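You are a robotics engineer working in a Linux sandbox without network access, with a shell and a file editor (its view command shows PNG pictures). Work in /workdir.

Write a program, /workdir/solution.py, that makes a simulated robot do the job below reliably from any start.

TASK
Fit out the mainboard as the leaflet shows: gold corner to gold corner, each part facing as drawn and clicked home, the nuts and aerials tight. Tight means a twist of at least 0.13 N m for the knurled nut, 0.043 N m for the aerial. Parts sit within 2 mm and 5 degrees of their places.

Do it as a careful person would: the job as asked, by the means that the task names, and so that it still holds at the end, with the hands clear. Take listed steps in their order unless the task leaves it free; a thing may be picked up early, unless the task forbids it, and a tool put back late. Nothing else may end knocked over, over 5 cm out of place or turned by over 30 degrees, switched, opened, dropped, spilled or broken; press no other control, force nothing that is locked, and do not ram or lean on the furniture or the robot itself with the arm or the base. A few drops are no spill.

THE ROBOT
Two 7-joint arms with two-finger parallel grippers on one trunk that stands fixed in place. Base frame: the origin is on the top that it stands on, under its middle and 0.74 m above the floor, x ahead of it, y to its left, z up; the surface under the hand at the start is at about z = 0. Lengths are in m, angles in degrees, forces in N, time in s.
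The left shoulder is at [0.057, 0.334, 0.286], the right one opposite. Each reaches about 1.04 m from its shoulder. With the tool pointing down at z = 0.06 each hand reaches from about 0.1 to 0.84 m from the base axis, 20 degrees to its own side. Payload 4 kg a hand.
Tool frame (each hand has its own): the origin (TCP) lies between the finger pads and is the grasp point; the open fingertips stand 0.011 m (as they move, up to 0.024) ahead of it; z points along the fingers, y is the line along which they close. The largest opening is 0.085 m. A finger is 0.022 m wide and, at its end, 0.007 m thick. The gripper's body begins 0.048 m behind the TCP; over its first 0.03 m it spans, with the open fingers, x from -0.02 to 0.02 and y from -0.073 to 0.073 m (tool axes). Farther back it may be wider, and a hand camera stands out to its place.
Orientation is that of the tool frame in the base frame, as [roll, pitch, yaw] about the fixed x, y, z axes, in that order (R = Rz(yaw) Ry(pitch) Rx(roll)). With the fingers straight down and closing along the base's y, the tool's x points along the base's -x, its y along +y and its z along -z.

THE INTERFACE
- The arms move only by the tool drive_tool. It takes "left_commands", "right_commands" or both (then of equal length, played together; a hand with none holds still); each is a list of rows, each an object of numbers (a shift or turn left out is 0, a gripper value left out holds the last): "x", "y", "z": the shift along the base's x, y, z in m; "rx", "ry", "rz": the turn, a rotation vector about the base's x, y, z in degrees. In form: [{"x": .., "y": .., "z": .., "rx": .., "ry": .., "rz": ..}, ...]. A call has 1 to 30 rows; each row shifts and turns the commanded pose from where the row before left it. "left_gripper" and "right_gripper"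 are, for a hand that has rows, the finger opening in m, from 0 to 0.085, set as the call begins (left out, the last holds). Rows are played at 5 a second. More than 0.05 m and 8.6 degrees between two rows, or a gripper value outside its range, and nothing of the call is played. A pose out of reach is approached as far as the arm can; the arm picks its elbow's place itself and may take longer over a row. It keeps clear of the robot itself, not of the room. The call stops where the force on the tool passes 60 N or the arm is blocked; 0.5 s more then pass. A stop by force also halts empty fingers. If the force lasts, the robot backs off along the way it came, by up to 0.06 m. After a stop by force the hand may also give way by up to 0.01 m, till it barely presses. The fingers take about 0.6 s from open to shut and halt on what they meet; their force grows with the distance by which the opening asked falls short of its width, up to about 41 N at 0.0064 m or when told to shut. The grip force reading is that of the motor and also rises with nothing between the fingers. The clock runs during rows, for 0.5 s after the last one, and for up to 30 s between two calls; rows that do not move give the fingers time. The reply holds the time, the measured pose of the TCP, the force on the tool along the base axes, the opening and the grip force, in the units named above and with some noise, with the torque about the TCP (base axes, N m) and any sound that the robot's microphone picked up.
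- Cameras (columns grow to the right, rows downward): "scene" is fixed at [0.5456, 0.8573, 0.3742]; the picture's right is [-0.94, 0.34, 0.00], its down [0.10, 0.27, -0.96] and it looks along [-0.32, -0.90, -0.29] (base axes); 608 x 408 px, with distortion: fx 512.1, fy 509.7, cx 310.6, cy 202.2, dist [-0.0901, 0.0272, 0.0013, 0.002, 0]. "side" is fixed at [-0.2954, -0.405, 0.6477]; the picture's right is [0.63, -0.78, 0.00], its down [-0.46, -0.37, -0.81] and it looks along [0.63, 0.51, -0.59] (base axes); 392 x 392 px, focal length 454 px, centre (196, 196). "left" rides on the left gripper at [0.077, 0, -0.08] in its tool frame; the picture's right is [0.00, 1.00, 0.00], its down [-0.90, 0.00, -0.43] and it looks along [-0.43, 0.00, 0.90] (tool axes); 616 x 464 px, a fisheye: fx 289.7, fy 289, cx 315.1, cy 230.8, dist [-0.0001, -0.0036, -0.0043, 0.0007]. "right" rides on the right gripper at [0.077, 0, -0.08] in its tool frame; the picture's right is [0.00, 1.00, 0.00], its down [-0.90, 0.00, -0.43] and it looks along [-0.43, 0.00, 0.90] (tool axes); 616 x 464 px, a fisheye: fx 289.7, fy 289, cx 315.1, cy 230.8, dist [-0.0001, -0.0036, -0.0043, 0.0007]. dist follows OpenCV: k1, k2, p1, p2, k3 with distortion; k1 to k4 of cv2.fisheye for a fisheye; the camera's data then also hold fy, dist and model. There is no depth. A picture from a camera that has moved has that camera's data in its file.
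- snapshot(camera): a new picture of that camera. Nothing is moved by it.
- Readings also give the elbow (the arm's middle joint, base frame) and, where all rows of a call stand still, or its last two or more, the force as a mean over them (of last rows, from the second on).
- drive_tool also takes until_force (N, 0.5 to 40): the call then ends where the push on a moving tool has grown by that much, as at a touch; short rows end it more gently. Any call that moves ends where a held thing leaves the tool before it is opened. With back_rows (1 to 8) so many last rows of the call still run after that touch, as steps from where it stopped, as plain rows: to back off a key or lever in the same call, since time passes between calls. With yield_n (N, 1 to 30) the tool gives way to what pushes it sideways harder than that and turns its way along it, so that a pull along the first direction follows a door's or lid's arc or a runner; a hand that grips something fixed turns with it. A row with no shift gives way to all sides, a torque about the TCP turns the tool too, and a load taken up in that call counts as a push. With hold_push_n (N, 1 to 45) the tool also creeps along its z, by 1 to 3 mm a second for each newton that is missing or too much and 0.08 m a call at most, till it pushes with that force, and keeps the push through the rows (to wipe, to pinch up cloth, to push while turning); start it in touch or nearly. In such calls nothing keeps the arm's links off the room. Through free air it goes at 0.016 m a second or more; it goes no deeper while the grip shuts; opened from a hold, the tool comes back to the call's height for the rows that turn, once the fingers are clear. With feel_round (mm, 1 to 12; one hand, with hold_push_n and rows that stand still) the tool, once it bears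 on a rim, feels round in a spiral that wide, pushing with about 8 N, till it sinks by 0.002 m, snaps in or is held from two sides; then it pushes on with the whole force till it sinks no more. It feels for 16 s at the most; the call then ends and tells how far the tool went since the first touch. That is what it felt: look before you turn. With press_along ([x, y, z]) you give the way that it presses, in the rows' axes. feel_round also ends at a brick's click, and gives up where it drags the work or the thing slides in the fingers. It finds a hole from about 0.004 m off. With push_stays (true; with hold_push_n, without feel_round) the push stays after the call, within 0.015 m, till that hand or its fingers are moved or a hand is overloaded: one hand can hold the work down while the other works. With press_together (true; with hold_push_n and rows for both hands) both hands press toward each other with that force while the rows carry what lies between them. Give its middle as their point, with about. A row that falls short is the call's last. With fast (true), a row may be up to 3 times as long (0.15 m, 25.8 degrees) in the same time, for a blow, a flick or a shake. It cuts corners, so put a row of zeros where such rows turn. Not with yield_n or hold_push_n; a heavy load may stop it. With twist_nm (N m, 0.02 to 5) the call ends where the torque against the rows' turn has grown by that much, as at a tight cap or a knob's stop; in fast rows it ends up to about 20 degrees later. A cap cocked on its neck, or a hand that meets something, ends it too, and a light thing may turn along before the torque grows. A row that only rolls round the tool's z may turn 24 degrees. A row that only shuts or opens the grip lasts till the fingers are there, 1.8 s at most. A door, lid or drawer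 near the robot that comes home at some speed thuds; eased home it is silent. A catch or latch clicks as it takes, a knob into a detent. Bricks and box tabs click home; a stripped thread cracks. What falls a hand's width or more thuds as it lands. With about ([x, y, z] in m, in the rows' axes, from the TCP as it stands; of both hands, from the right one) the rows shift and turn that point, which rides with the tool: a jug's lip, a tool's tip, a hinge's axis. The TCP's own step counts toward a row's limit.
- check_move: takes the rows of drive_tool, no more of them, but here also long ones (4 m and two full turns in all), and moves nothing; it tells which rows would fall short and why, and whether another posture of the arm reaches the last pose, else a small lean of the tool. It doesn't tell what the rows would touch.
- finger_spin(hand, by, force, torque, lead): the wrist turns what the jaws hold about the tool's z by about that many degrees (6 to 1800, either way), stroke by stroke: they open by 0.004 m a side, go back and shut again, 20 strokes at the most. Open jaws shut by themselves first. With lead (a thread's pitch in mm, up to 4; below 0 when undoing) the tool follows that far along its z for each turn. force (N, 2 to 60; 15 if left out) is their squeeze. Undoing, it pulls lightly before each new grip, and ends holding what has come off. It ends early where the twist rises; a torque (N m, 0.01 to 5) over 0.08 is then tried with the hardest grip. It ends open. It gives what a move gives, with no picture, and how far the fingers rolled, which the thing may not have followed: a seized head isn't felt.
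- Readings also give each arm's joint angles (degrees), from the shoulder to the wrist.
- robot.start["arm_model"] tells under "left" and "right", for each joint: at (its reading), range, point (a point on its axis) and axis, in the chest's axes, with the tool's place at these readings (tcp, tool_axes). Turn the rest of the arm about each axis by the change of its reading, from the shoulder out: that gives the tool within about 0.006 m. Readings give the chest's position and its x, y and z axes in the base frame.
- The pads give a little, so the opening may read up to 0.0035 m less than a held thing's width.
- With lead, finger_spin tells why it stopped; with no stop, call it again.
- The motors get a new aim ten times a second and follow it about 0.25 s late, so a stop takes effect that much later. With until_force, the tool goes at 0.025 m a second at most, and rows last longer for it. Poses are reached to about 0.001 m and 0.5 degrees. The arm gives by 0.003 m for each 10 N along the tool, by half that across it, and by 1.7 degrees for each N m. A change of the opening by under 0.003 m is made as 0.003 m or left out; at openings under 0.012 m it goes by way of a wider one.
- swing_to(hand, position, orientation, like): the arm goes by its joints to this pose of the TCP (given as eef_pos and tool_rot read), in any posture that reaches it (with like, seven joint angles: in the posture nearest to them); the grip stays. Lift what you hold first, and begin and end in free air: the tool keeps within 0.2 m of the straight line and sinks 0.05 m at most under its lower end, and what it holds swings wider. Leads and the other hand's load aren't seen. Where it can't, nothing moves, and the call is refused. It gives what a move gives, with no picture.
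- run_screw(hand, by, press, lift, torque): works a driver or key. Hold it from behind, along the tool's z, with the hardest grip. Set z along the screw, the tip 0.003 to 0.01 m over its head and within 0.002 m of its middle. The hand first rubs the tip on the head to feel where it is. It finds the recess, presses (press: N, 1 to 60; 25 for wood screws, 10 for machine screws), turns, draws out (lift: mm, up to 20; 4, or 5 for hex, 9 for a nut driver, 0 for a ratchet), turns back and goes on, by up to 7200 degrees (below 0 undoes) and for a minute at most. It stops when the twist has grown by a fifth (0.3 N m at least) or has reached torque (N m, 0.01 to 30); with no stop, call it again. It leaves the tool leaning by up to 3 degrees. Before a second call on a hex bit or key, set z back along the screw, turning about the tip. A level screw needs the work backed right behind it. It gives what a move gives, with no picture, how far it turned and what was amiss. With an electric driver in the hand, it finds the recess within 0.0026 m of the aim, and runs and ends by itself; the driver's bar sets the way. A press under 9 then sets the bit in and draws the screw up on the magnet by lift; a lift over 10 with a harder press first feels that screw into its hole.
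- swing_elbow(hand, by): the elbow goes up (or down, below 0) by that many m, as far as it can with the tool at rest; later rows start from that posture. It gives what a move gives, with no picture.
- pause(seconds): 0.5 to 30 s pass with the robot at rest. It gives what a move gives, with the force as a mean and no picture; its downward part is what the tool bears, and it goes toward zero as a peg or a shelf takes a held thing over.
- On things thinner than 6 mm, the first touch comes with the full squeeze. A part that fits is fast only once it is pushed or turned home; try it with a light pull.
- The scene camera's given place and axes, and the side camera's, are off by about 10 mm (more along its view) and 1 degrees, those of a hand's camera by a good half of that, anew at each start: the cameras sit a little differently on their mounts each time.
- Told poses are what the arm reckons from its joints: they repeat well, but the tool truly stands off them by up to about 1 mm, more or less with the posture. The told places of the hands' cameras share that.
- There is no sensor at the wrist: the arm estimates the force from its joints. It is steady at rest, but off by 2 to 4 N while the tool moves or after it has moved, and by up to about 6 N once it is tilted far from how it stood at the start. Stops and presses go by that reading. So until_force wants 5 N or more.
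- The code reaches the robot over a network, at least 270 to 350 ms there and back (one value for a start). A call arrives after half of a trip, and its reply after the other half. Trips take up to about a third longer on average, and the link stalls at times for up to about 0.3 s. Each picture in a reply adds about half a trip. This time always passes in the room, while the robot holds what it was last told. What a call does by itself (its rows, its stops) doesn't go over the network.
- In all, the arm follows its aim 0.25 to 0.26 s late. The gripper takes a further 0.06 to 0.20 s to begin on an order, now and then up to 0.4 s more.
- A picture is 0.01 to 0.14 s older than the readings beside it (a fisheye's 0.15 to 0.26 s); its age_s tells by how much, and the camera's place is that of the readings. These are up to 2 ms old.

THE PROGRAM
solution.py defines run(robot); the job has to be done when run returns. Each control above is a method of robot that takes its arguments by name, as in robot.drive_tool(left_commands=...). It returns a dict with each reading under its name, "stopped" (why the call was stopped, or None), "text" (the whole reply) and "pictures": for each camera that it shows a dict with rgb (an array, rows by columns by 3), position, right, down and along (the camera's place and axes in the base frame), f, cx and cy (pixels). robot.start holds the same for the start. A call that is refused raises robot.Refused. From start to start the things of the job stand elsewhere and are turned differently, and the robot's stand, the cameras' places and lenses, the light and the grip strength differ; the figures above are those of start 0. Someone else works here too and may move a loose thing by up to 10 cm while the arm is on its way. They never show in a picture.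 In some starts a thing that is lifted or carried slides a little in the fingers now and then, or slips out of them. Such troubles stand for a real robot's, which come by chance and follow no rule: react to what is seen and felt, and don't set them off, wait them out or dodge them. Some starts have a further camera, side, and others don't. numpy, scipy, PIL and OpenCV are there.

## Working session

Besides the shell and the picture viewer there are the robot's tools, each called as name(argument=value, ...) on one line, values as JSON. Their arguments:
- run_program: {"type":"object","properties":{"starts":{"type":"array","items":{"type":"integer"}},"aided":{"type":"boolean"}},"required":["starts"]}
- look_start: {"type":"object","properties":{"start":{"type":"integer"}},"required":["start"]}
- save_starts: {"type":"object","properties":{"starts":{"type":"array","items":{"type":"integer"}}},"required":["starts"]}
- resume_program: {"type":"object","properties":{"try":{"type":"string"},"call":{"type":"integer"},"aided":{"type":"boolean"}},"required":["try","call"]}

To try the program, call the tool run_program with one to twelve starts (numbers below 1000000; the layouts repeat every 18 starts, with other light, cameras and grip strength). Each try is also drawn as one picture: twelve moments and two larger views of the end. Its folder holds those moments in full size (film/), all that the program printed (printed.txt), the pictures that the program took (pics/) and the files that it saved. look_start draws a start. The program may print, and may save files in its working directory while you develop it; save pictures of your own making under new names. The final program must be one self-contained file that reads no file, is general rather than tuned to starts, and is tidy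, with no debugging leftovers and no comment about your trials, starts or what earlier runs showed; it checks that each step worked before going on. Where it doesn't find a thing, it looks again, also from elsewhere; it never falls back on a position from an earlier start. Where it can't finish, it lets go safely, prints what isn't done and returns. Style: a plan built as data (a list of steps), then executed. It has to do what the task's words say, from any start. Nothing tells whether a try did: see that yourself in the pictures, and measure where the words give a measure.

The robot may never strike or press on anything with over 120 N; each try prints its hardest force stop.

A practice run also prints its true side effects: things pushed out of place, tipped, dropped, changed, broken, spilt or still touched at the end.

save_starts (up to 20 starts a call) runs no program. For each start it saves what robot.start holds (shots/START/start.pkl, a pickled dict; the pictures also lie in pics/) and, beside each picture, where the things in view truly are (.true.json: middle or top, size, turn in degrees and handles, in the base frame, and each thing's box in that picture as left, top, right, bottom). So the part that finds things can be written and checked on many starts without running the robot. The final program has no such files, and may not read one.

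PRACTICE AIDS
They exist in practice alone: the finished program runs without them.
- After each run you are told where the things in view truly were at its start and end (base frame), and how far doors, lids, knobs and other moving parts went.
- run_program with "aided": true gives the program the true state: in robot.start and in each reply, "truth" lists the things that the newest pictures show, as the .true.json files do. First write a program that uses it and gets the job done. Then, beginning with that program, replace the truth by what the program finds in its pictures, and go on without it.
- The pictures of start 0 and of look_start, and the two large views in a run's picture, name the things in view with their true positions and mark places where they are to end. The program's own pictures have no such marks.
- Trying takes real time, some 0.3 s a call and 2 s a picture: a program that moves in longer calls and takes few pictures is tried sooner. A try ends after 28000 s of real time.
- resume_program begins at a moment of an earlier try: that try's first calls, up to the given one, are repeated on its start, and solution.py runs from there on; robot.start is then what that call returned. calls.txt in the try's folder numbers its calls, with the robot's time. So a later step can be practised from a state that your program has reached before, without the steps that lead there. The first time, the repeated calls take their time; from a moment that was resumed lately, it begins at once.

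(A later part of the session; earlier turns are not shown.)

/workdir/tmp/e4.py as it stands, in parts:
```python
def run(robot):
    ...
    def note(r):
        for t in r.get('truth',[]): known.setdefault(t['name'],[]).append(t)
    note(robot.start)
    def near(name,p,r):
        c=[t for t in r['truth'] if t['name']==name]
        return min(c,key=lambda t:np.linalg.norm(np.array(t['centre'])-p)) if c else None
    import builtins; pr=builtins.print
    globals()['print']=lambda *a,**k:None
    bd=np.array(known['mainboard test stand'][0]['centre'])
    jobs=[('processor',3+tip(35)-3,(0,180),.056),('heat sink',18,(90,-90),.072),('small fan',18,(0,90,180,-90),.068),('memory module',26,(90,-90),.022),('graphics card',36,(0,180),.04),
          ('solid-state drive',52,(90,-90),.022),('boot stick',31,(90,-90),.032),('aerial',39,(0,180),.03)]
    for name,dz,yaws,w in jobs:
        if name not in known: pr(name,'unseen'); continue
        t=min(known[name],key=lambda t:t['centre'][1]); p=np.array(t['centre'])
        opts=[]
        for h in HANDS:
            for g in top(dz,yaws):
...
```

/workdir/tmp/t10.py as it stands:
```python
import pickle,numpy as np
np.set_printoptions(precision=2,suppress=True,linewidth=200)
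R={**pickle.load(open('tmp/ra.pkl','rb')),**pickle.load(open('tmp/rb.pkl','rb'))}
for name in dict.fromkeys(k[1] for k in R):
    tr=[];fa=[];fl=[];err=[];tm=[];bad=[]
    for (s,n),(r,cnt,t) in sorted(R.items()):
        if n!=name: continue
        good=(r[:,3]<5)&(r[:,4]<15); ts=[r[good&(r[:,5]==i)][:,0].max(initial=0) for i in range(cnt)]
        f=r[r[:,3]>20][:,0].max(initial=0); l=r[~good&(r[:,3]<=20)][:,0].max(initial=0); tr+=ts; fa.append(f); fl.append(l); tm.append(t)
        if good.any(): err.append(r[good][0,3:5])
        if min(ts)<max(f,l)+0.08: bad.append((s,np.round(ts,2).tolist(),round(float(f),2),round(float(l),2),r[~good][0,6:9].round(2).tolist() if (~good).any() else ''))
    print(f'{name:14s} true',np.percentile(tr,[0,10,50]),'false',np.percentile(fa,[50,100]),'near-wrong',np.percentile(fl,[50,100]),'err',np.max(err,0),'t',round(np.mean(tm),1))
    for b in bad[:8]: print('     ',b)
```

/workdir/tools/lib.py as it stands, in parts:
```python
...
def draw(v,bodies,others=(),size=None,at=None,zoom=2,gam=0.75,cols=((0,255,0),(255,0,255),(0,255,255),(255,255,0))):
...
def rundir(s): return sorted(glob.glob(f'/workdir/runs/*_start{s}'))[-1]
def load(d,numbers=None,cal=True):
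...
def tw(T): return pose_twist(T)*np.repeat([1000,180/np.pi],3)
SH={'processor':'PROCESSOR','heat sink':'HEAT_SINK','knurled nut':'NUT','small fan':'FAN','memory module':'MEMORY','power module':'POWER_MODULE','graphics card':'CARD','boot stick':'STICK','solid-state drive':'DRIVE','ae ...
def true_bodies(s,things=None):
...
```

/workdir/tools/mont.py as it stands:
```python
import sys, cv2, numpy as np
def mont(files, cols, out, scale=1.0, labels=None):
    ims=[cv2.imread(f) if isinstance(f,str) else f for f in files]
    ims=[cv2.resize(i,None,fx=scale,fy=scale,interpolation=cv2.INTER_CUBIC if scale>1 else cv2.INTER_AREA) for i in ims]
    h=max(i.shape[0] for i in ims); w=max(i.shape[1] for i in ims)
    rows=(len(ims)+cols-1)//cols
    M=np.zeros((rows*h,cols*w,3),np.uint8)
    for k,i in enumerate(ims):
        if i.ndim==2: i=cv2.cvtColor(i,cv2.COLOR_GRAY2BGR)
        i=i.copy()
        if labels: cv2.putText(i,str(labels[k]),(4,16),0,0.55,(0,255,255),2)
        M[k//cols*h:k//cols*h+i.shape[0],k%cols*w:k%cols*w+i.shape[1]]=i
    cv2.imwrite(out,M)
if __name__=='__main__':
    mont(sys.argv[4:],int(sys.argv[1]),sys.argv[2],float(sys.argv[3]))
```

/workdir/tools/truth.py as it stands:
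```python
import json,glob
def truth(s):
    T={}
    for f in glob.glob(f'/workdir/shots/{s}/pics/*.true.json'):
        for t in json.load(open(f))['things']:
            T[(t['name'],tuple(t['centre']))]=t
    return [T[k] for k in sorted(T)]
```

```bash
cd /workdir; grep -v '^    \|^  look' runs/022_start8/log.txt | cut -c1-230; echo; sed -n '/STEP.*processor/,$p' runs/022_start8/log.txt | grep '^    ' | cut -c1-250 | head -130
```

```text
FIND graphics card v[16, 17] guess 0.53 close 0.55 o0.62 c0.84 at [463.  23.  40.] err [ 0.7  0.2 -0.1] yaw -0 tilt 1/0
FIND processor v[18, 19] guess 0.46 close 0.54 o0.50 c0.66 at [468. -81.  21.] err [ 0.4 -0.3 -0.1] yaw -0 tilt 1/0
FIND heat sink v[20, 21] guess 0.59 close 0.59 o0.47 c0.80 at [ 392. -252.   19.] err [ 0.9 -0.2  0.4] yaw 180 tilt 0/0
FIND fan v[22, 23] guess 0.50 close 0.60 o0.57 c0.70 at [121. -50.   7.] err [ 0.4 -0.1 -0.8] yaw 180 tilt 0/0
FIND power module v[24, 25] guess 0.56 close 0.62 o0.53 c0.76 at [411. 343.   5.] err [ 0.1 -0.2 -0.2] yaw 66 tilt 89/90
FIND aerial v[26, 27] guess 0.38 close 0.46 o0.45 c0.55 at [443. 220.  41.] err [-0.   0.2 -0.3] yaw -55 tilt 0/0
FIND aerial v[28, 29] guess 0.40 close 0.38 o0.38 c0.48 at [418. 264.  41.] err [ 0.1  0.1 -0.3] yaw 17 tilt 0/0
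FIND memory module v[30, 31] guess 0.56 close 0.47 o0.50 c0.54 at [293. 174.  22.] err [ 0.  -0.3 -0.7] yaw -0 tilt 2/2
FIND memory module v[32, 33] guess 0.49 close 0.58 o0.61 c0.63 at [293. 216.  23.] err [ 0.  -0.4 -0.5] yaw 0 tilt 2/2
FIND boot stick v[34, 35] guess 0.49 close 0.44 o0.38 c0.59 at [359. 259.  27.] err [-0.3  0.6 -0.1] yaw 180 tilt 1/2
FIND drive v[36, 37] guess 0.50 close 0.51 o0.54 c0.60 at [273. 260.  55.] err [ 0.3  0.1 -1.1] yaw -0 tilt 0/0
FIND knurled nut v[38, 39] guess 0.48 close 0.45 o0.34 c0.69 at [ 297. -179.   10.] err [-0.2  1.  -0.2] yaw 1 tilt 90/90
FIND knurled nut v[40, 41] guess 0.41 close 0.35 o0.23 c0.53 at [232. 364.  10.] err [-64.7 544.    0. ] yaw -53 tilt 90/90
FIND knurled nut v[42, 43] guess 0.40 close 0.34 o0.18 c0.57 at [231. 408.  10.] err [114.4 580.3  -0.1] yaw -100 tilt 90/90
FIND knurled nut v[44, 45] guess 0.40 close 0.35 o0.15 c0.62 at [301. 380.  10.] err [  3.8 560.4  -0.1] yaw 172 tilt 90/90
STEP Step(kind='processor', seat=(-62, 16, 22), action='lay', amount=8)
PICK processor 2.6 0.9 right 0.051000000000000004 [ 0.47 -0.08  0.04] [-0. -0. -1.] True
FIT hover processor v46 s0.64 o0.53 c0.78 at [469. -81.  21.] err [ 0.6 -0.4 -0.2] yaw -0 tilt 0/0
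FIT held [0.54 0.54 0.24 0.24 0.18 0.16 0.42] d[-0.14  0.2   1.13 -0.05  0.77  0.03] processor v47 s0.54 o0.42 c0.70 at [337.  58.  67.] err [ 1.  -1.1 -1.3] yaw 0 tilt 1/1
BOARD v47 s0.56 [-0.16  0.45  0.46 -0.05  0.07  0.03]
FIT held [0.57 0.57 0.24 0.17 0.18 0.18 0.5 ] d[-0.13  0.11 -0.   -0.03  0.37 -0.  ] processor v48 s0.57 o0.43 c0.74 at [337.  58.  40.] err [ 0.1 -0.6 -0.7] yaw -0 tilt 1/1
BOARD v48 s0.52 [-0.37 -0.65  0.34 -0.05  0.05 -0.09]
GAP -0.6
BOARD v49 s0.59 [ 0.27  0.52 -0.2  -0.   -0.05  0.  ]
FIT home [ 0.49  0.32 -0.07  0.17  1.39  0.06] processor v49 s0.71 o0.57 c0.88 at [337.  58.  26.] err [ 1.  -0.8  1. ] yaw 0 tilt 1/0
STEP Step(kind='heat sink', seat=(-62, 16, 28), action='lay', amount=8)
PICK heat sink 0.5 0.0 right 0.07 [ 0.39 -0.25  0.03] [-0. -0. -1.] True
FIT hover heat sink v50 s0.65 o0.50 c0.83 at [ 392. -252.   19.] err [ 1.  -0.3 -0.3] yaw -0 tilt 0/0
FIT held [0.53 0.49 0.41 0.44 0.38 0.37 0.57] d[-0.1   0.14 -1.55  0.01  0.67  0.17] heat sink v51 s0.57 o0.40 c0.81 at [336.  59. 100.] err [ 0.1 -0.3  1.2] yaw 0 tilt 1/0
BOARD v51 s0.60 [ 0.63 -0.42 -0.74  0.05 -0.07  0.  ]
FIT held [0.59 0.58 0.49 0.41 0.41 0.41 0.51] d[ 0.04  0.08  0.51 -0.01 -0.66  0.02] heat sink v52 s0.59 o0.45 c0.78 at [337.  58.  70.] err [0.8 0.2 1. ] yaw -0 tilt 1/1
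BOARD v52 s0.60 [-0.03  0.23  0.34  0.04 -0.11  0.04]
GAP 0.4
BOARD v53 s0.60 [ 0.01  0.02 -0.07 -0.01  0.06 -0.03]
FIT home [-0.77  0.05  0.01 -0.67  0.7  -0.07] heat sink v53 s0.63 o0.51 c0.78 at [337.  59.  47.] err [ 0.7 -0.3  0.5] yaw -0 tilt 1/0
STEP Step(kind='knurled nut', seat=(-62, -42, 33), action='screw', amount=0.18)
PICK knurled nut 5.8 1.3 right 0.029 [ 0.3  -0.17  0.03] [-0.13 -0.22 -0.97] False
FIT hover knurled nut v54 s0.47 o0.34 c0.63 at [ 297. -180.   10.] err [ 0.4  0.4 -0.4] yaw 2 tilt 90/90
MEETING -0.5 [-0.   -0.79 -0.61] [-0.    0.79 -0.61]
FIT held [0.43 0.36 0.38 0.45 0.35 0.26 0.37] d[-0.02  0.04 -0.65 -0.    0.04 -0.  ] knurled nut v55 s0.43 o0.26 c0.71 at [380.  12. 258.] err [ 0.2 -0.1 -0.6] yaw -91 tilt 52/52
FIT taker [0.3  0.46 0.38] knurled nut v56 s0.60 o0.43 c0.84 at [380.  12. 259.] err [ 0.5  0.3 -0.2] yaw -91 tilt 52/52
FIT held [0.43 0.43 0.19 0.22 0.22 0.19 0.31] d[ 0.05  0.09  0.61 -0.01  0.09 -0.  ] knurled nut v57 s0.43 o0.28 c0.66 at [278.  61.  95.] err [ 0.   0.8 -1.1] yaw -90 tilt 0/1
BOARD v57 s0.63 [-0.39 -0.45 -0.1   0.07 -0.   -0.12]
FIT held [0.49 0.48 0.2  0.24 0.26 0.23 0.4 ] d[ 0.02  0.03  0.    0.01 -0.05  0.  ] knurled nut v58 s0.49 o0.32 c0.74 at [278.  62.  68.] err [-0.5  0.7 -0.6] yaw -90 tilt 0/0
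BOARD v58 s0.62 [ 0.09  0.16  0.03  0.07 -0.   -0.05]
GAP 4.3
GAP 2.8
GAP 0.9
GAP 0.2
BOARD v59 s0.66 [ 0.23 -0.64 -0.49 -0.04  0.09  0.28]
FIT home [-0.14  0.06  0.24  0.07 -0.19  0.01] knurled nut v59 s0.60 o0.45 c0.79 at [277.  61.  47.] err [0.1 0.3 0. ] yaw -68 tilt 0/0
STEP Step(kind='knurled nut', seat=(-62, 74, 33), action='screw', amount=0.18)

    597 drive l n5  p[286.5 405.6 329.9] q[-47 -10 -23 110  -4  79 -95] Fz0.8 w85.1 
    603 swing l n0  p[300.2 559.5 359.5] q[-12   2  34  95  -1  83   6] Fz-1.3 w85.1 
    607 swing r n0  p[468.3 -81.  330.1] q[29 23 -4 73  2 84 57] Fz0.3 w85.1 
    609 drive r n1 {'right_gripper': 0.051000000000000004} p[468.3 -81.  330. ] q[29 23 -4 73  2 84 57] Fz0.1 w51.2 
    611 drive r n7  p[468.8 -81.2  92.8] q[29 37 -3 97  2 46 56] Fz0.2 w51.2 
    614 drive r n2  p[468.8 -82.   74.5] q[29 39 -3 98  3 43 56] Fz2.0 w51.2 
    616 drive r n2  p[468.6 -81.   74.6] q[29 39 -3 98  3 43 56] Fz1.0 w51.2 
    617 drive r n2  p[468.3 -81.4  74.8] q[29 39 -3 98  3 43 56] Fz1.1 w51.2 
    619 drive r n3 {'until_force': 8} p[468.6 -81.4  43.3] q[29 42 -3 99  3 39 56] Fz0.7 w51.2 
    621 drive r n2  p[468.6 -81.5  42.6] q[29 42 -3 99  3 39 56] Fz0.7 w51.2 
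    622 drive r n1 {'right_gripper': 0.032} p[468.9 -81.7  43.1] q[29 42 -3 99  3 38 56] Fz1.5 w34.7 
    624 drive r n6  p[468.7 -81.3  72.8] q[28 39 -4 98  3 43 56] Fz-1.2 w34.7 
    628 drive r n12  p[336.3  58.7  89.8] q[51 38 -6 98  5 45 28] Fz-0.4 w34.7 
    631 drive r n2  p[335.9  58.5  63.3] q[52 40 -5 98  6 42 27] Fz0.2 w34.7 
    632 drive r n2  p[337.1  59.4  63.6] q[51 40 -5 98  6 43 28] Fz-0.1 w34.7 
    634 drive r n2  p[336.   58.7  63.4] q[52 40 -5 98  6 42 28] Fz-0.9 w34.7 
    635 drive r n2  p[336.8  58.7  63.4] q[52 40 -5 98  6 42 27] Fz-1.9 w34.7 
    638 drive r n2  p[335.9  59.6  56. ] q[52 41 -5 98  6 42 27] Fz-0.3 w34.7 
    640 drive r n2  p[335.8  59.6  55.6] q[52 41 -4 98  5 41 28] Fz-0.5 w34.7 
    641 drive r n2  p[335.9  59.7  55.5] q[52 42 -4 98  5 42 28] Fz0.2 w34.7 
    642 drive r n2  p[335.5  58.7  56.6] q[52 41 -4 99  5 41 28] Fz-1.4 w34.7 
    644 drive r n7 {'until_force': 6} p[336.7  58.7  48.7] q[52 42 -4 98  5 41 28] Fz0.7 w34.7 stopped in row 7 (right hand): UF
    646 drive r n1 {'right_gripper': 0.045000000000000005} p[336.7  58.8  48.7] q[52 42 -4 98  5 41 28] Fz0.5 w45.2 
    648 drive r n5  p[337.1  60.6  99.1] q[52 37 -5 95  5 49 28] Fz-0.2 w45.2 
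    652 drive r n7  p[337.4  59.6 330.3] q[50 24 -7 71  3 86 30] Fz-0.8 w45.2 
    657 swing r n0  p[ 391.7 -252.2  329.9] q[-31   9 -51  96   7  79  64] Fz-0.3 w45.2 
    659 drive r n1 {'right_gripper': 0.07} p[ 391.6 -252.   330. ] q[-32   8 -51  96   7  78  64] Fz-0.4 w70.0 
    661 drive r n7  p[ 392.4 -252.    83.7] q[-14  31 -36 123  32  36  40] Fz0.3 w70.0 
    665 drive r n2  p[ 391.9 -252.3   64.4] q[-12  34 -33 124  35  32  37] Fz0.1 w70.0 
    667 drive r n3 {'until_force': 8} p[ 392.7 -252.9   32.9] q[ -7  37 -28 126  40  26  33] Fz-2.1 w70.0 
    669 drive r n2  p[ 391.1 -251.7   31.6] q[ -7  37 -28 126  40  26  32] Fz-1.8 w70.0 
    670 drive r n2  p[ 392.7 -252.8   33.3] q[ -7  37 -28 125  40  26  33] Fz-0.9 w70.0 
    671 drive r n2  p[ 391.9 -252.3   33. ] q[ -7  37 -28 125  40  26  33] Fz-1.3 w70.0 
    673 drive r n1 {'right_gripper': 0.0} p[ 391.9 -252.1   33. ] q[ -7  37 -28 125  40  26  33] Fz-1.2 w54.1 
    675 drive r n6  p[ 392.  -252.6   62.6] q[-11  34 -33 124  35  32  37] Fz-1.9 w54.1 
    680 drive r n19  p[336.6  59.  112.6] q[ 40  38 -23  96  18  51 -73] Fz-1.8 w54.1 
    684 drive r n2  p[337.1  58.4  83.4] q[ 40  40 -22  97  19  46 -73] Fz-2.0 w54.1 
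    685 drive r n2  p[336.1  58.2  83.2] q[ 40  40 -22  97  19  46 -73] Fz-2.5 w54.1 
    686 drive r n2  p[336.   58.4  82.4] q[ 40  40 -22  97  19  46 -73] Fz-2.5 w54.1 
    688 drive r n2  p[337.1  58.4  83.3] q[ 40  40 -22  97  19  46 -73] Fz-2.4 w54.1 
    691 drive r n2  p[336.3  58.   76.1] q[ 41  41 -21  98  20  45 -74] Fz-1.9 w54.1 
    692 drive r n2  p[336.2  58.   75.3] q[ 41  41 -21  98  20  45 -74] Fz-2.3 w54.1 
    694 drive r n2  p[336.4  59.2  75.8] q[ 41  41 -21  98  19  45 -74] Fz-2.1 w54.1 
    695 drive r n2  p[336.2  58.   75.4] q[ 41  41 -21  98  20  44 -74] Fz-1.5 w54.1 
    698 drive r n10 {'until_force': 6} p[336.7  59.4  61.1] q[ 41  43 -21  98  21  44 -75] Fz0.6 w54.1 stopped in row 10 (right hand): UF
    699 drive r n1 {'right_gripper': 0.064} p[336.7  59.5  61. ] q[ 41  42 -21  98  21  44 -75] Fz0.3 w64.0 
    701 drive r n5  p[336.6  60.3 110.7] q[ 40  38 -23  95  18  51 -73] Fz-1.0 w64.0 
    707 drive r n4  p[336.3  59.4 210.7] q[ 39  30 -25  88  14  66 -69] Fz-0.6 w64.0 
    711 swing r n0  p[ 304.6 -165.9  209.9] q[  4  22 -45 109  18  72   1] Fz0.7 w64.0 
    713 drive r n1 {'right_gripper': 0.029} p[ 304.7 -165.6  209.7] q[  5  22 -45 109  18  72   1] Fz0.7 w29.0 
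    715 drive r n5  p[ 311.7 -153.7   76.3] q[ 14  38 -37 116  32  53 -12] Fz1.1 w29.0 
    718 drive r n2  p[ 309.  -159.4   59.3] q[ 15  39 -35 118  34  49 -14] Fz-0.2 w29.0 
    720 drive r n2  p[ 310.5 -158.3   58.1] q[ 15  40 -35 118  34  49 -14] Fz0.7 w29.0 
    721 drive r n2  p[ 309.3 -158.4   58.1] q[ 15  39 -35 118  34  49 -14] Fz0.2 w29.0 
    722 drive r n2  p[ 309.6 -159.4   59.3] q[ 14  39 -36 118  34  49 -13] Fz0.3 w29.0 
    724 drive r n3 {'until_force': 8} p[ 305.  -166.2   27.3] q[ 17  43 -32 121  38  44 -17] Fz2.5 w29.0 
    726 drive r n2  p[ 305.8 -165.9   28.1] q[ 17  43 -32 120  38  44 -17] Fz1.9 w29.0 
    727 drive r n2  p[ 305.8 -165.9   28.1] q[ 17  43 -32 120  38  44 -17] Fz2.0 w29.0 
    728 drive r n2  p[ 305.2 -166.    27.4] q[ 17  43 -32 121  38  44 -17] Fz0.8 w29.0 
    730 drive r n2  p[ 305.2 -165.8   27.6] q[ 16  43 -32 120  37  44 -17] Fz0.3 w29.0 
    731 drive r n1 {'right_gripper': 0.0} p[ 305.4 -165.8   27.7] q[ 16  43 -32 120  37  44 -17] Fz0.2 w12.9 
    733 drive r n6  p[ 305.9 -165.1   57.8] q[ 14  39 -35 120  34  48 -13] Fz-0.1 w12.9 
    740 drive r n29  p[379.8 -11.6 262.3] q[-11  20 -30 121 -65  46 -56] Fz-0.8 w12.9 
    744 drive l n1 {'left_gripper': 0.032} p[300.2 559.4 359.5] q[-12   2  33  95  -1  83   6] Fz-1.1 w31.7 
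    748 swing l n0  p[380.  127.9 348.5] q[ 24   8  36 115 -56  81  33] Fz-1.3 w31.7 
    749 drive l n3  p[380.2 129.4 348.8] q[ 23   8  36 115 -56  82  33] Fz-1.0 w31.7 
    751 drive l n4  p[379.2  65.3 298.9] q[ 29  12  30 121 -65  70  38] Fz-1.3 w31.7 
    754 drive l n2  p[381.4  58.6 295.5] q[ 29  13  30 121 -66  69  38] Fz-2.4 w31.7 
    755 drive l n2  p[380.3  58.9 295.5] q[ 29  13  30 121 -66  69  38] Fz-3.2 w31.7 
    757 drive l n2  p[380.4  59.2 294.4] q[ 29  13  30 121 -65  70  37] Fz-1.4 w31.7 
    758 drive l n2  p[380.6  59.3 295.6] q[ 29  13  30 121 -65  70  37] Fz-0.9 w31.7 
    760 drive l n3 {'until_force': 8} p[380.5  34.8 275.5] q[ 31  16  28 123 -71  66  40] Fz-2.4 w31.7 
    762 drive l n2  p[380.7  33.4 275.8] q[ 32  16  28 122 -70  66  40] Fz-1.8 w31.7 
    763 drive l n2  p[380.7  34.2 275.6] q[ 31  16  28 122 -70  66  40] Fz-1.8 w31.7 
    764 drive l n1 {'left_gripper': 0.0} p[380.4  34.1 275.3] q[ 31  15  28 122 -70  66  40] Fz-2.4 w20.1 
    766 drive r n1 {'right_gripper': 0.023} p[380.3 -11.8 262.5] q[-11  20 -30 121 -64  46 -56] Fz-0.5 w22.8 
    768 drive r n5  p[380.  -91.  324.1] q[-22  11 -24 117 -55  65 -62] Fz-1.9 w22.8 
    772 swing r n0  p[ 299.7 -560.   360.3] q[-10   2  36  95  -1  83   6] Fz-2.4 w22.8 
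    779 drive l n30  p[281.7  60.2 211.3] q[ 49  13  -2 111   2  58 124] Fz-0.9 w20.1 
    781 drive l n3  p[278.1  60.9 123. ] q[ 49  21  -2 120   0  38 132] Fz-1.2 w20.1 
    784 drive l n2  p[278.2  61.7  96.3] q[ 50  24  -2 122   1  33 131] Fz-0.6 w20.1 
    787 drive l n2  p[277.6  62.4  88.3] q[ 50  25  -2 123   2  31 131] Fz0.3 w20.1 
    789 drive l n2  p[278.7  61.2  88.1] q[ 50  26  -2 123   2  31 131] Fz1.0 w20.1 
    790 drive l n2  p[277.8  61.7  87.9] q[ 49  25  -2 123   1  31 131] Fz-0.2 w20.1 
    791 drive l n2  p[277.6  61.3  88.9] q[ 50  25  -2 123   2  31 130] Fz-0.3 w20.1 
    794 drive l n10 {'until_force': 6} p[277.9  61.6  79.6] q[ 50  27  -2 124   2  30 130] Fz1.2 w20.1 stopped in row 8 (left hand): UF
    853 finge l n0 {'by': 1080, 'force': 15, 'torque': 0.18, 'lead': 1.0} p[277.8  61.7  78.1] q[  8  48 -67 122  59  54 163] Fz-0.6 w29.7 fingers rolled: 810.0|strokes: 6
    924 finge l n0 {'by': 1080, 'force': 15, 'torque': 0.18, 'lead': 1.0} p[277.1  61.1  76.2] q[  8  49 -68 123  61  54 161] Fz-1.1 w29.7 fingers rolled: 900.0|strokes: 6
    973 finge l n0 {'by': 1080, 'force': 15, 'torque': 0.18, 'lead': 1.0} p[277.3  61.5  75.5] q[ 24  33 -38 123  39  35  58] Fz-0.7 w29.0 fingers rolled: 450.0|strokes: 5|stopped: the twist at the wrist rose to the torque asked for
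    975 drive l n5  p[276.   61.4 125.3] q[ 18  28 -46 120  31  43  64] Fz-1.7 w29.0 
```

```bash
cd /workdir; for s in 21 22; do echo == $s; grep -v '^    \|^  look' runs/022_start$s/log.txt | cut -c1-200 | grep -v '^BOARD'; done
```

```text
== 21
FIND graphics card v[16, 17] guess 0.56 close 0.56 o0.43 c0.82 at [462. -27.  39.] err [ 0.3 -0.3 -0.8] yaw 0 tilt 0/0
FIND processor v[18, 19] guess 0.55 close 0.53 o0.47 c0.64 at [ 470. -133.   21.] err [0.4 0.1 0.1] yaw -0 tilt 1/0
FIND heat sink v[20, 21] guess 0.58 close 0.57 o0.49 c0.74 at [  87. -156.   19.] err [-0.3 -1.1 -0.1] yaw 179 tilt 0/0
FIND fan v[22, 23] guess 0.64 close 0.55 o0.52 c0.61 at [ 283. -252.    8.] err [-0.4 -0.1 -0.4] yaw 180 tilt 0/0
FIND power module v[24, 25] guess 0.55 close 0.63 o0.54 c0.76 at [345. 267.   5.] err [ 0.7 -0.2 -0.3] yaw -25 tilt 90/90
FIND aerial v[26, 27] guess 0.45 close 0.44 o0.40 c0.53 at [443. 170.  41.] err [ 0.3  0.1 -0.3] yaw -119 tilt 1/0
FIND aerial v[28, 29] guess 0.48 close 0.47 o0.41 c0.55 at [418. 214.  41.] err [ 0.4 -0.1 -0.1] yaw 99 tilt 0/0
FIND memory module v[30, 31] guess 0.49 close 0.46 o0.48 c0.59 at [293. 166.  22.] err [ 0.3 -0.5 -0.9] yaw 0 tilt 2/2
FIND memory module v[32, 33] guess 0.44 close 0.51 o0.50 c0.65 at [293. 123.  22.] err [ 0.3 -0.6 -1.2] yaw 0 tilt 2/2
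FIND boot stick v[34, 35] guess 0.52 close 0.51 o0.40 c0.72 at [359. 208.  27.] err [-0.1 -0.  -0.3] yaw -2 tilt 1/2
FIND drive v[36, 37] guess 0.58 close 0.58 o0.55 c0.65 at [274. 210.  56.] err [ 0.5 -0.3 -0.2] yaw -0 tilt 0/0
FIND knurled nut v[38, 39] guess 0.52 close 0.46 o0.28 c0.76 at [159.  -8.  10.] err [-0.2 -0.7 -0.4] yaw 178 tilt 90/90
FIND knurled nut v[40, 41] guess 0.52 close 0.49 o0.24 c0.78 at [ 442. -216.   10.] err [0.4 0.4 0.1] yaw -167 tilt 90/90
STEP Step(kind='processor', seat=(-62, 16, 22), action='lay', amount=8)
PICK processor 1.8 0.7 right 0.051000000000000004 [ 0.47 -0.13  0.04] [-0. -0. -1.] True
FIT hover processor v42 s0.63 o0.48 c0.81 at [ 470. -133.   21.] err [ 0.5 -0.3  0. ] yaw -1 tilt 0/0
FIT held [0.52 0.53 0.25 0.17 0.14 0.17 0.4 ] d[-0.26  0.16  0.57 -0.03  0.42 -0.01] processor v43 s0.52 o0.40 c0.68 at [320.   1.  67.] err [-0.2 -0.6 -0.9] yaw -1 tilt 0/0
FIT held [0.52 0.56 0.24 0.15 0.19 0.2  0.52] d[-0.48  0.08  0.6  -0.02 -0.16 -0.01] processor v44 s0.56 o0.43 c0.72 at [320.   1.  40.] err [ 0.3 -1.8 -0.5] yaw -0 tilt 0/1
GAP -1.4
FIT home [ 0.06  0.06  0.41 -0.61  0.28 -0.5 ] processor v45 s0.68 o0.53 c0.88 at [320.   2.  26.] err [ 0.2 -0.9  1.4] yaw -0 tilt 1/0
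STEP Step(kind='heat sink', seat=(-62, 16, 28), action='lay', amount=8)
PICK heat sink 1.9 1.9 left 0.07 [ 0.09 -0.16  0.03] [-0.  0. -1.] True
FIT hover heat sink v46 s0.59 o0.44 c0.79 at [  87. -156.   18.] err [ 0.  -1.1 -0.7] yaw 179 tilt 0/0
FIT held [0.56 0.49 0.44 0.45 0.41 0.38 0.55] d[-0.16 -0.12 -0.96 -0.02 -0.43 -0.02] heat sink v47 s0.56 o0.38 c0.83 at [320.   2. 100.] err [-0.5 -0.3  0.5] yaw -180 tilt 0/0
FIT held [0.57 0.54 0.47 0.48 0.44 0.4  0.53] d[ 0.02  0.01  0.02  0.03 -0.02 -0.12] heat sink v48 s0.57 o0.41 c0.79 at [320.   2.  70.] err [-0.3 -0.2  0.4] yaw -180 tilt 0/0
GAP -0.0
FIT home [ 0.32  0.21  0.87 -0.75 -0.25  0.09] heat sink v49 s0.68 o0.53 c0.87 at [320.   2.  48.] err [-0.7 -0.3  1.1] yaw -180 tilt 1/0
STEP Step(kind='knurled nut', seat=(-62, -42, 33), action='screw', amount=0.18)
PICK knurled nut 5.2 0.4 right 0.029 [ 0.44 -0.21  0.03] [ 0.  0. -1.] False
FIT hover knurled nut v50 s0.47 o0.29 c0.77 at [ 443. -216.   10.] err [0.8 0.3 0.1] yaw -173 tilt 90/90
MEETING -0.2 [ 0.   -0.71 -0.71] [ 0.    0.71 -0.71]
FIT held [0.43 0.34 0.26 0.42 0.34 0.28 0.25] d[-0.03 -0.01 -0.05 -0.02 -0.    0.02] knurled nut v51 s0.43 o0.23 c0.81 at [381.   9. 259.] err [-0.6  0.6  0. ] yaw -1 tilt 45/45
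FIT taker [ 0.41  0.77 -0.21] knurled nut v52 s0.50 o0.31 c0.79 at [382.   9. 259.] err [-0.2  1.4 -0.1] yaw -1 tilt 45/45
FIT held [0.41 0.41 0.18 0.19 0.19 0.13 0.28] d[-0.03 -0.07  0.49  0.01 -0.11  0.  ] knurled nut v53 s0.41 o0.27 c0.63 at [262.   3.  96.] err [ 1.3  0.4 -0.2] yaw -1 tilt 0/0
FIT held [0.43 0.43 0.16 0.18 0.17 0.15 0.42] d[-0.1  -0.07  0.1   0.   -0.33  0.  ] knurled nut v54 s0.43 o0.33 c0.57 at [262.   3.  68.] err [ 1.2 -0.   0.1] yaw -1 tilt 0/0
GAP 4.8
GAP 2.8
GAP 1.3
GAP 0.8
FIT home [ 0.1  -0.13  0.58 -0.09  0.84 -0.  ] knurled nut v55 s0.57 o0.41 c0.80 at [261.   2.  48.] err [-0.6 -0.8  0.6] yaw 21 tilt 1/0
STEP Step(kind='knurled nut', seat=(-62, 74, 33), action='screw', amount=0.18)
PICK knurled nut 6.2 1.4 left 0.029 [ 0.16 -0.02  0.03] [ 0.  0. -1.] False
FIT hover knurled nut v56 s0.06 o0.02 c0.18 at [158.  -9.   9.] err [ -7.3 -92.    0.3] yaw -35 tilt 90/78
== 22
FIND graphics card v[16, 17] guess 0.54 close 0.58 o0.60 c0.85 at [462.  23.  40.] err [ 0.5 -0.1  0.2] yaw -0 tilt 1/0
FIND processor v[18, 19] guess 0.48 close 0.54 o0.48 c0.69 at [468. -81.  21.] err [0.1 0.  0.3] yaw -0 tilt 1/0
FIND heat sink v[20, 21] guess 0.60 close 0.63 o0.52 c0.84 at [ 284. -242.   20.] err [-0.1 -0.4  0.7] yaw 180 tilt 0/0
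FIND fan v[22, 23] guess 0.63 close 0.60 o0.56 c0.65 at [ 410. -218.    7.] err [-0.5  0.1 -0.5] yaw -90 tilt 0/0
FIND power module v[24, 25] guess 0.52 close 0.63 o0.46 c0.76 at [486. 341.   5.] err [-0.9  0.1  0. ] yaw -123 tilt 91/90
FIND aerial v[26, 27] guess 0.43 close 0.43 o0.36 c0.54 at [418. 264.  41.] err [-0.4 -0.1 -0.2] yaw 38 tilt 1/0
FIND aerial v[28, 29] guess 0.37 close 0.40 o0.34 c0.53 at [443. 220.  41.] err [-0.5 -0.2 -0.1] yaw -168 tilt 0/0
FIND memory module v[30, 31] guess 0.57 close 0.50 o0.48 c0.60 at [292. 174.  23.] err [-0.5 -0.5 -0.5] yaw -0 tilt 2/2
FIND memory module v[32, 33] guess 0.57 close 0.56 o0.59 c0.67 at [293. 215.  23.] err [-0.4 -0.5 -0.4] yaw 0 tilt 2/2
FIND boot stick v[34, 35] guess 0.48 close 0.50 o0.38 c0.69 at [359. 258.  27.] err [-0.5  0.1 -0.3] yaw -1 tilt 1/2
FIND drive v[36, 37] guess 0.54 close 0.55 o0.52 c0.68 at [273. 260.  56.] err [-0.2  0.  -0.3] yaw -0 tilt 0/0
FIND knurled nut v[38, 39] guess 0.49 close 0.44 o0.21 c0.74 at [238. 402.  10.] err [ 94.1 602.9  -0.1] yaw 45 tilt 90/90
FIND knurled nut v[40, 41] guess 0.48 close 0.57 o0.36 c0.81 at [ 492. -283.   10.] err [-0.5 -0.5  0.3] yaw 6 tilt 90/90
STEP Step(kind='processor', seat=(-62, 16, 22), action='lay', amount=8)
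PICK processor 2.6 0.9 right 0.051000000000000004 [ 0.47 -0.08  0.04] [-0. -0. -1.] True
FIT hover processor v42 s0.68 o0.56 c0.83 at [468. -80.  21.] err [0.1 0.6 0.1] yaw -0 tilt 0/0
FIT held [0.57 0.29 0.24 0.15 0.14 0.16 0.43] d[-0.88 -0.02  0.37 -0.01  0.69  0.05] processor v43 s0.57 o0.42 c0.76 at [292.  56.  68.] err [ 0.4 -0.1 -0.1] yaw 1 tilt 0/0
FIT held [0.56 0.55 0.22 0.2  0.18 0.2  0.55] d[-0.4  -0.    0.43  0.01  0.15  0.  ] processor v44 s0.56 o0.38 c0.82 at [293.  57.  40.] err [ 0.3 -0.5 -0.3] yaw 0 tilt 0/1
GAP -0.6
FIT home [-0.02 -0.44 -0.95 -0.68  3.63 -0.2 ] processor v45 s0.71 o0.56 c0.90 at [293.  57.  25.] err [-0.4 -0.1  0. ] yaw 0 tilt 4/0
STEP Step(kind='heat sink', seat=(-62, 16, 28), action='lay', amount=8)
PICK heat sink 2.3 1.0 right 0.07 [ 0.29 -0.24  0.03] [-0.24  0.01 -0.97] True
FIT hover heat sink v46 s0.58 o0.44 c0.76 at [ 283. -242.   19.] err [-0.6 -0.3  0.1] yaw -0 tilt 0/0
FIT held [0.6  0.5  0.41 0.35 0.34 0.33 0.54] d[-0.18  0.1   0.25 -0.01  0.1  -0.04] heat sink v47 s0.60 o0.44 c0.80 at [292.  57.  98.] err [ 0.3 -0.4 -0.5] yaw 0 tilt 0/0
FIT held [0.61 0.55 0.41 0.37 0.34 0.35 0.6 ] d[-0.   -0.01 -0.45  0.02  1.02 -0.05] heat sink v48 s0.61 o0.46 c0.81 at [293.  57.  71.] err [-0.  -0.3 -0.2] yaw -0 tilt 1/0
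GAP 0.8
FIT home [-0.19  0.14  0.73  0.54  0.41 -0.32] heat sink v49 s0.55 o0.42 c0.73 at [293.  57.  48.] err [ 0.2 -0.1  1.2] yaw 0 tilt 1/0
STEP Step(kind='knurled nut', seat=(-62, -42, 33), action='screw', amount=0.18)
PICK knurled nut 5.4 0.3 right 0.029 [ 0.48 -0.29  0.03] [ 0. -0. -1.] False
FIT hover knurled nut v50 s0.42 o0.27 c0.66 at [ 492. -283.   10.] err [ 0.1 -0.9  0.4] yaw 6 tilt 90/90
MEETING 0.1 [ 0.   -0.71 -0.71] [ 0.    0.71 -0.71]
FIT held [0.52 0.49 0.43 0.4  0.37 0.25 0.53] d[ 0.   -0.04 -0.27  0.01  0.58  0.01] knurled nut v51 s0.52 o0.36 c0.77 at [380.   9. 260.] err [-0.3 -0.2  1.3] yaw 1 tilt 44/45
FIT taker [-0.43  1.03 -0.63] knurled nut v52 s0.53 o0.33 c0.87 at [379.  10. 260.] err [-0.7  0.8  0.6] yaw 1 tilt 44/45
FIT held [0.4  0.4  0.16 0.17 0.16 0.1  0.4 ] d[-0.07  0.    0.2  -0.   -0.17  0.  ] knurled nut v53 s0.40 o0.26 c0.60 at [236.  58.  96.] err [-0.  -1.   0.1] yaw 1 tilt 0/0
FIT held [0.39 0.39 0.16 0.18 0.15 0.16 0.38] d[-0.1  -0.    0.07 -0.01 -0.24  0.  ] knurled nut v54 s0.39 o0.26 c0.61 at [234.  58.  68.] err [ 0.2 -0.7 -0.2] yaw 0 tilt 0/1
GAP 5.1
GAP 3.7
GAP 2.1
GAP 2.1
FIT home [ 0.04 -0.01  0.68 -0.27  0.87 -0.  ] knurled nut v55 s0.52 o0.33 c0.82 at [234.  58.  48.] err [-0.7 -0.6  0.6] yaw 22 tilt 1/0
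STEP Step(kind='knurled nut', seat=(-62, 74, 33), action='screw', amount=0.18)
PICK knurled nut 7.0 2.2 left 0.029 [0.26 0.4  0.03] [-0.5  -0.   -0.87] False
FIT hover knurled nut v56 s0.29 o0.13 c0.62 at [239. 401.  10.] err [  4.4 341.7 -37.5] yaw -127 tilt 90/0
```

```bash
cd /workdir; cat > tmp/s1.py <<'EOF'
exec(open('tools/lib.py').read())
ims=[]
for s,ns,at in ((22,(38,39),(.238,.402,.01)),(22,(40,41),(.492,-.282,.01)),(8,(38,39),(.297,-.18,.01)),(21,(38,39),(.159,-.007,.01)),(8,(40,41),(.232,.364,.01)),(8,(44,45),(.301,.38,.01))):
    for v in load(rundir(s),ns):
        ims.append(draw(v,[],size=120,at=at,zoom=2.5))
cv2.imwrite('tmp/a.png',np.vstack([np.hstack(ims[i:i+4]) for i in range(0,12,4)]))
EOF
python3 tmp/s1.py
```

```text
(no output)
```

View /workdir/tmp/a.png

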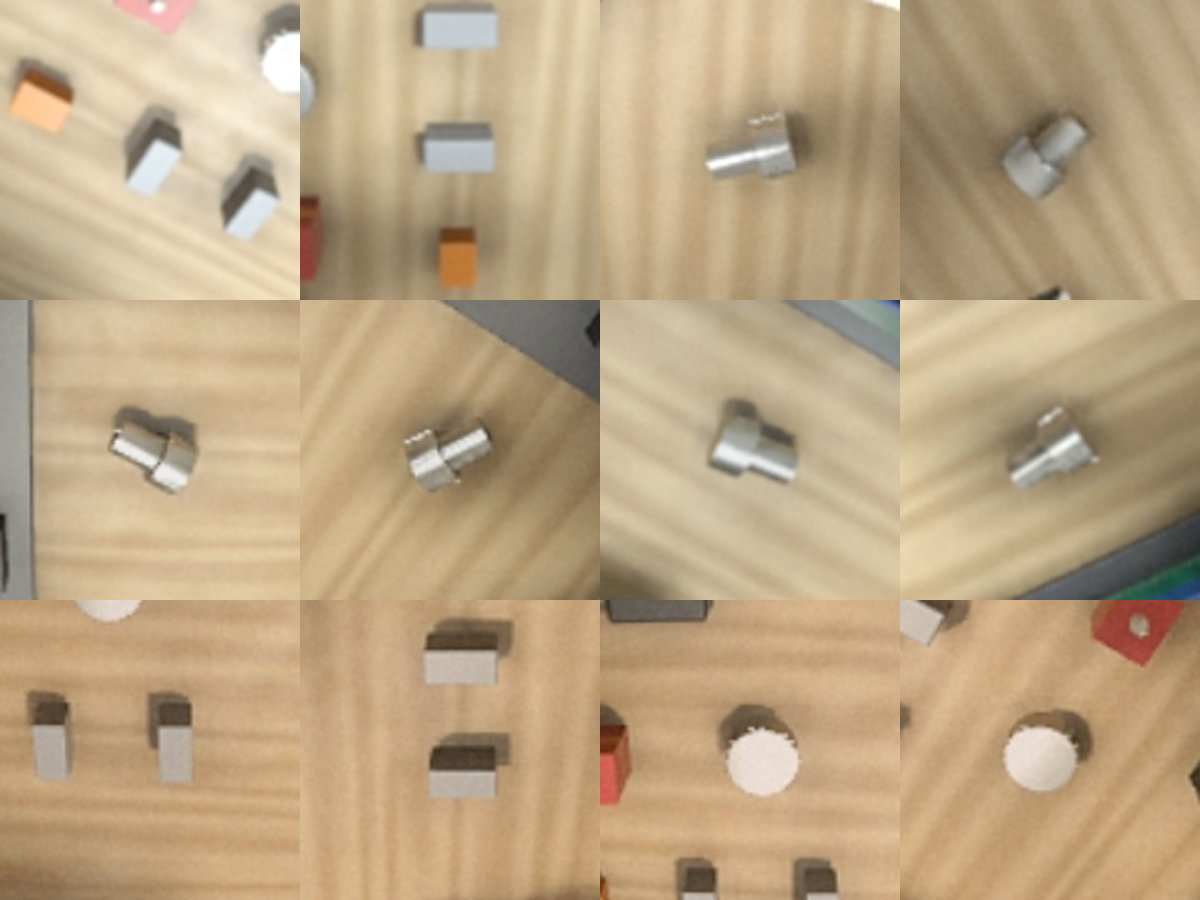

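```bash
cd /workdir; cat tmp/both.sh; cat tools/truth.py; ls tmp/*.py | tr '\n' ' '; cat > tmp/s2.py <<'EOF'
exec(open('tools/lib.py').read())
for L in range(18):
    T=truth(L); b=[t for t in T if t['name'].startswith('mainboard test')][0]['centre']
    print(L,np.array(b[:2]),' '.join(f"{t['name'].split()[-1][:4]} {np.array(t['centre'][:2])} d{np.linalg.norm(np.subtract(t['centre'][:2],b[:2])):.2f}" for t in T if t['name'] in('knurled nut','heat sink','small fan','power module')))
EOF
python3 tmp/s2.py
```

```text
export OMP_NUM_THREADS=1 OPENBLAS_NUM_THREADS=1; cd /workdir
python3 tmp/t9.py tmp/ra.pkl $(seq 18 26) & python3 tmp/t9.py tmp/rb.pkl $(seq 27 35); wait; python3 tmp/t10.py
import json,glob
def truth(s):
    T={}
    for f in glob.glob(f'/workdir/shots/{s}/pics/*.true.json'):
        for t in json.load(open(f))['things']:
            T[(t['name'],tuple(t['centre']))]=t
    return [T[k] for k in sorted(T)]
tmp/e1.py tmp/e2.py tmp/e3.py tmp/e4.py tmp/e5.py tmp/e6.py tmp/e7.py tmp/e8.py tmp/e9.py tmp/p1.py tmp/p2.py tmp/p3.py tmp/p4.py tmp/r1.py tmp/r2.py tmp/r3.py tmp/r4.py tmp/r5.py tmp/r6.py tmp/s1.py tmp/t1.py tmp/t10.py tmp/t11.py tmp/t2.py tmp/t3.py tmp/t4.py tmp/t5.py tmp/t6.py tmp/t7.py tmp/t8.py tmp/t9.py 0 [0.2  0.04] sink [ 0.37 -0.  ] d0.18 nut [ 0.04 -0.08] d0.20 nut [ 0.22 -0.16] d0.21 modu [0.38 0.18] d0.23 fan [ 0.46 -0.17] d0.34
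1 [ 0.25 -0.07] sink [ 0.2  -0.26] d0.20 nut [ 0.4  -0.31] d0.28 nut [ 0.46 -0.3 ] d0.31 modu [0.48 0.24] d0.39 fan [ 0.47 -0.19] d0.24
2 [0.31 0.05] sink [ 0.39 -0.2 ] d0.26 nut [ 0.14 -0.02] d0.18 nut [ 0.19 -0.14] d0.22 modu [0.52 0.35] d0.37 fan [ 0.12 -0.19] d0.30
3 [ 0.3  -0.06] sink [ 0.09 -0.15] d0.24 nut [ 0.16 -0.01] d0.15 nut [ 0.44 -0.22] d0.21 modu [0.34 0.27] d0.33 fan [ 0.28 -0.25] d0.19
4 [ 0.28 -0.01] sink [ 0.28 -0.24] d0.24 nut [ 0.14 -0.2 ] d0.24 nut [ 0.49 -0.28] d0.35 modu [0.49 0.34] d0.41 fan [ 0.41 -0.22] d0.25
5 [ 0.19 -0.01] sink [ 0.23 -0.22] d0.21 nut [ 0.34 -0.11] d0.18 nut [ 0.37 -0.22] d0.28 modu [0.49 0.3 ] d0.44 fan [ 0.43 -0.28] d0.36
6 [0.33 0.12] sink [ 0.31 -0.07] d0.20 nut [0.13 0.18] d0.21 nut [ 0.2  -0.03] d0.20 modu [0.14 0.12] d0.19 fan [ 0.43 -0.09] d0.24
7 [ 0.23 -0.  ] sink [ 0.4 -0.2] d0.26 nut [ 0.07 -0.19] d0.25 nut [ 0.29 -0.16] d0.17 modu [0.15 0.21] d0.23 fan [ 0.48 -0.1 ] d0.26
8 [ 0.32 -0.  ] sink [ 0.39 -0.25] d0.26 nut [ 0.12 -0.17] d0.26 nut [ 0.3  -0.18] d0.18 modu [0.41 0.34] d0.36 fan [ 0.12 -0.05] d0.20
9 [0.26 0.01] sink [ 0.06 -0.15] d0.26 nut [ 0.31 -0.19] d0.20 nut [ 0.48 -0.13] d0.26 modu [0.39 0.37] d0.38 fan [ 0.38 -0.18] d0.23
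10 [ 0.23 -0.06] sink [ 0.22 -0.29] d0.23 nut [ 0.35 -0.35] d0.32 nut [ 0.35 -0.26] d0.24 modu [0.14 0.2 ] d0.27 fan [ 0.44 -0.26] d0.29
11 [0.24 0.08] sink [ 0.33 -0.13] d0.23 nut [ 0.23 -0.23] d0.31 nut [ 0.24 -0.13] d0.21 modu [0.29 0.35] d0.28 fan [ 0.44 -0.18] d0.33
12 [ 0.27 -0.11] sink [ 0.29 -0.33] d0.22 nut [ 0.04 -0.25] d0.27 nut [ 0.09 -0.22] d0.22 modu [0.22 0.21] d0.32 fan [ 0.12 -0.04] d0.17
13 [0.32 0.04] sink [ 0.13 -0.13] d0.26 nut [ 0.29 -0.25] d0.30 nut [ 0.49 -0.22] d0.31 modu [0.15 0.15] d0.20 fan [0.13 0.03] d0.19
14 [ 0.32 -0.06] sink [ 0.29 -0.26] d0.20 nut [ 0.16 -0.27] d0.26 nut [ 0.18 -0.21] d0.20 modu [0.54 0.25] d0.38 fan [ 0.4  -0.36] d0.31
15 [0.25 0.04] sink [ 0.11 -0.17] d0.25 nut [ 0.24 -0.11] d0.15 nut [ 0.36 -0.1 ] d0.18 modu [0.57 0.32] d0.42 fan [ 0.45 -0.2 ] d0.32
16 [0.32 0.04] sink [ 0.2  -0.17] d0.24 nut [ 0.15 -0.25] d0.34 nut [ 0.16 -0.08] d0.20 modu [0.57 0.36] d0.41 fan [ 0.39 -0.2 ] d0.25
17 [0.26 0.1 ] sink [ 0.21 -0.15] d0.25 nut [0.13 0.08] d0.13 nut [ 0.32 -0.14] d0.24 modu [0.4  0.45] d0.38 fan [ 0.41 -0.1 ] d0.25
```

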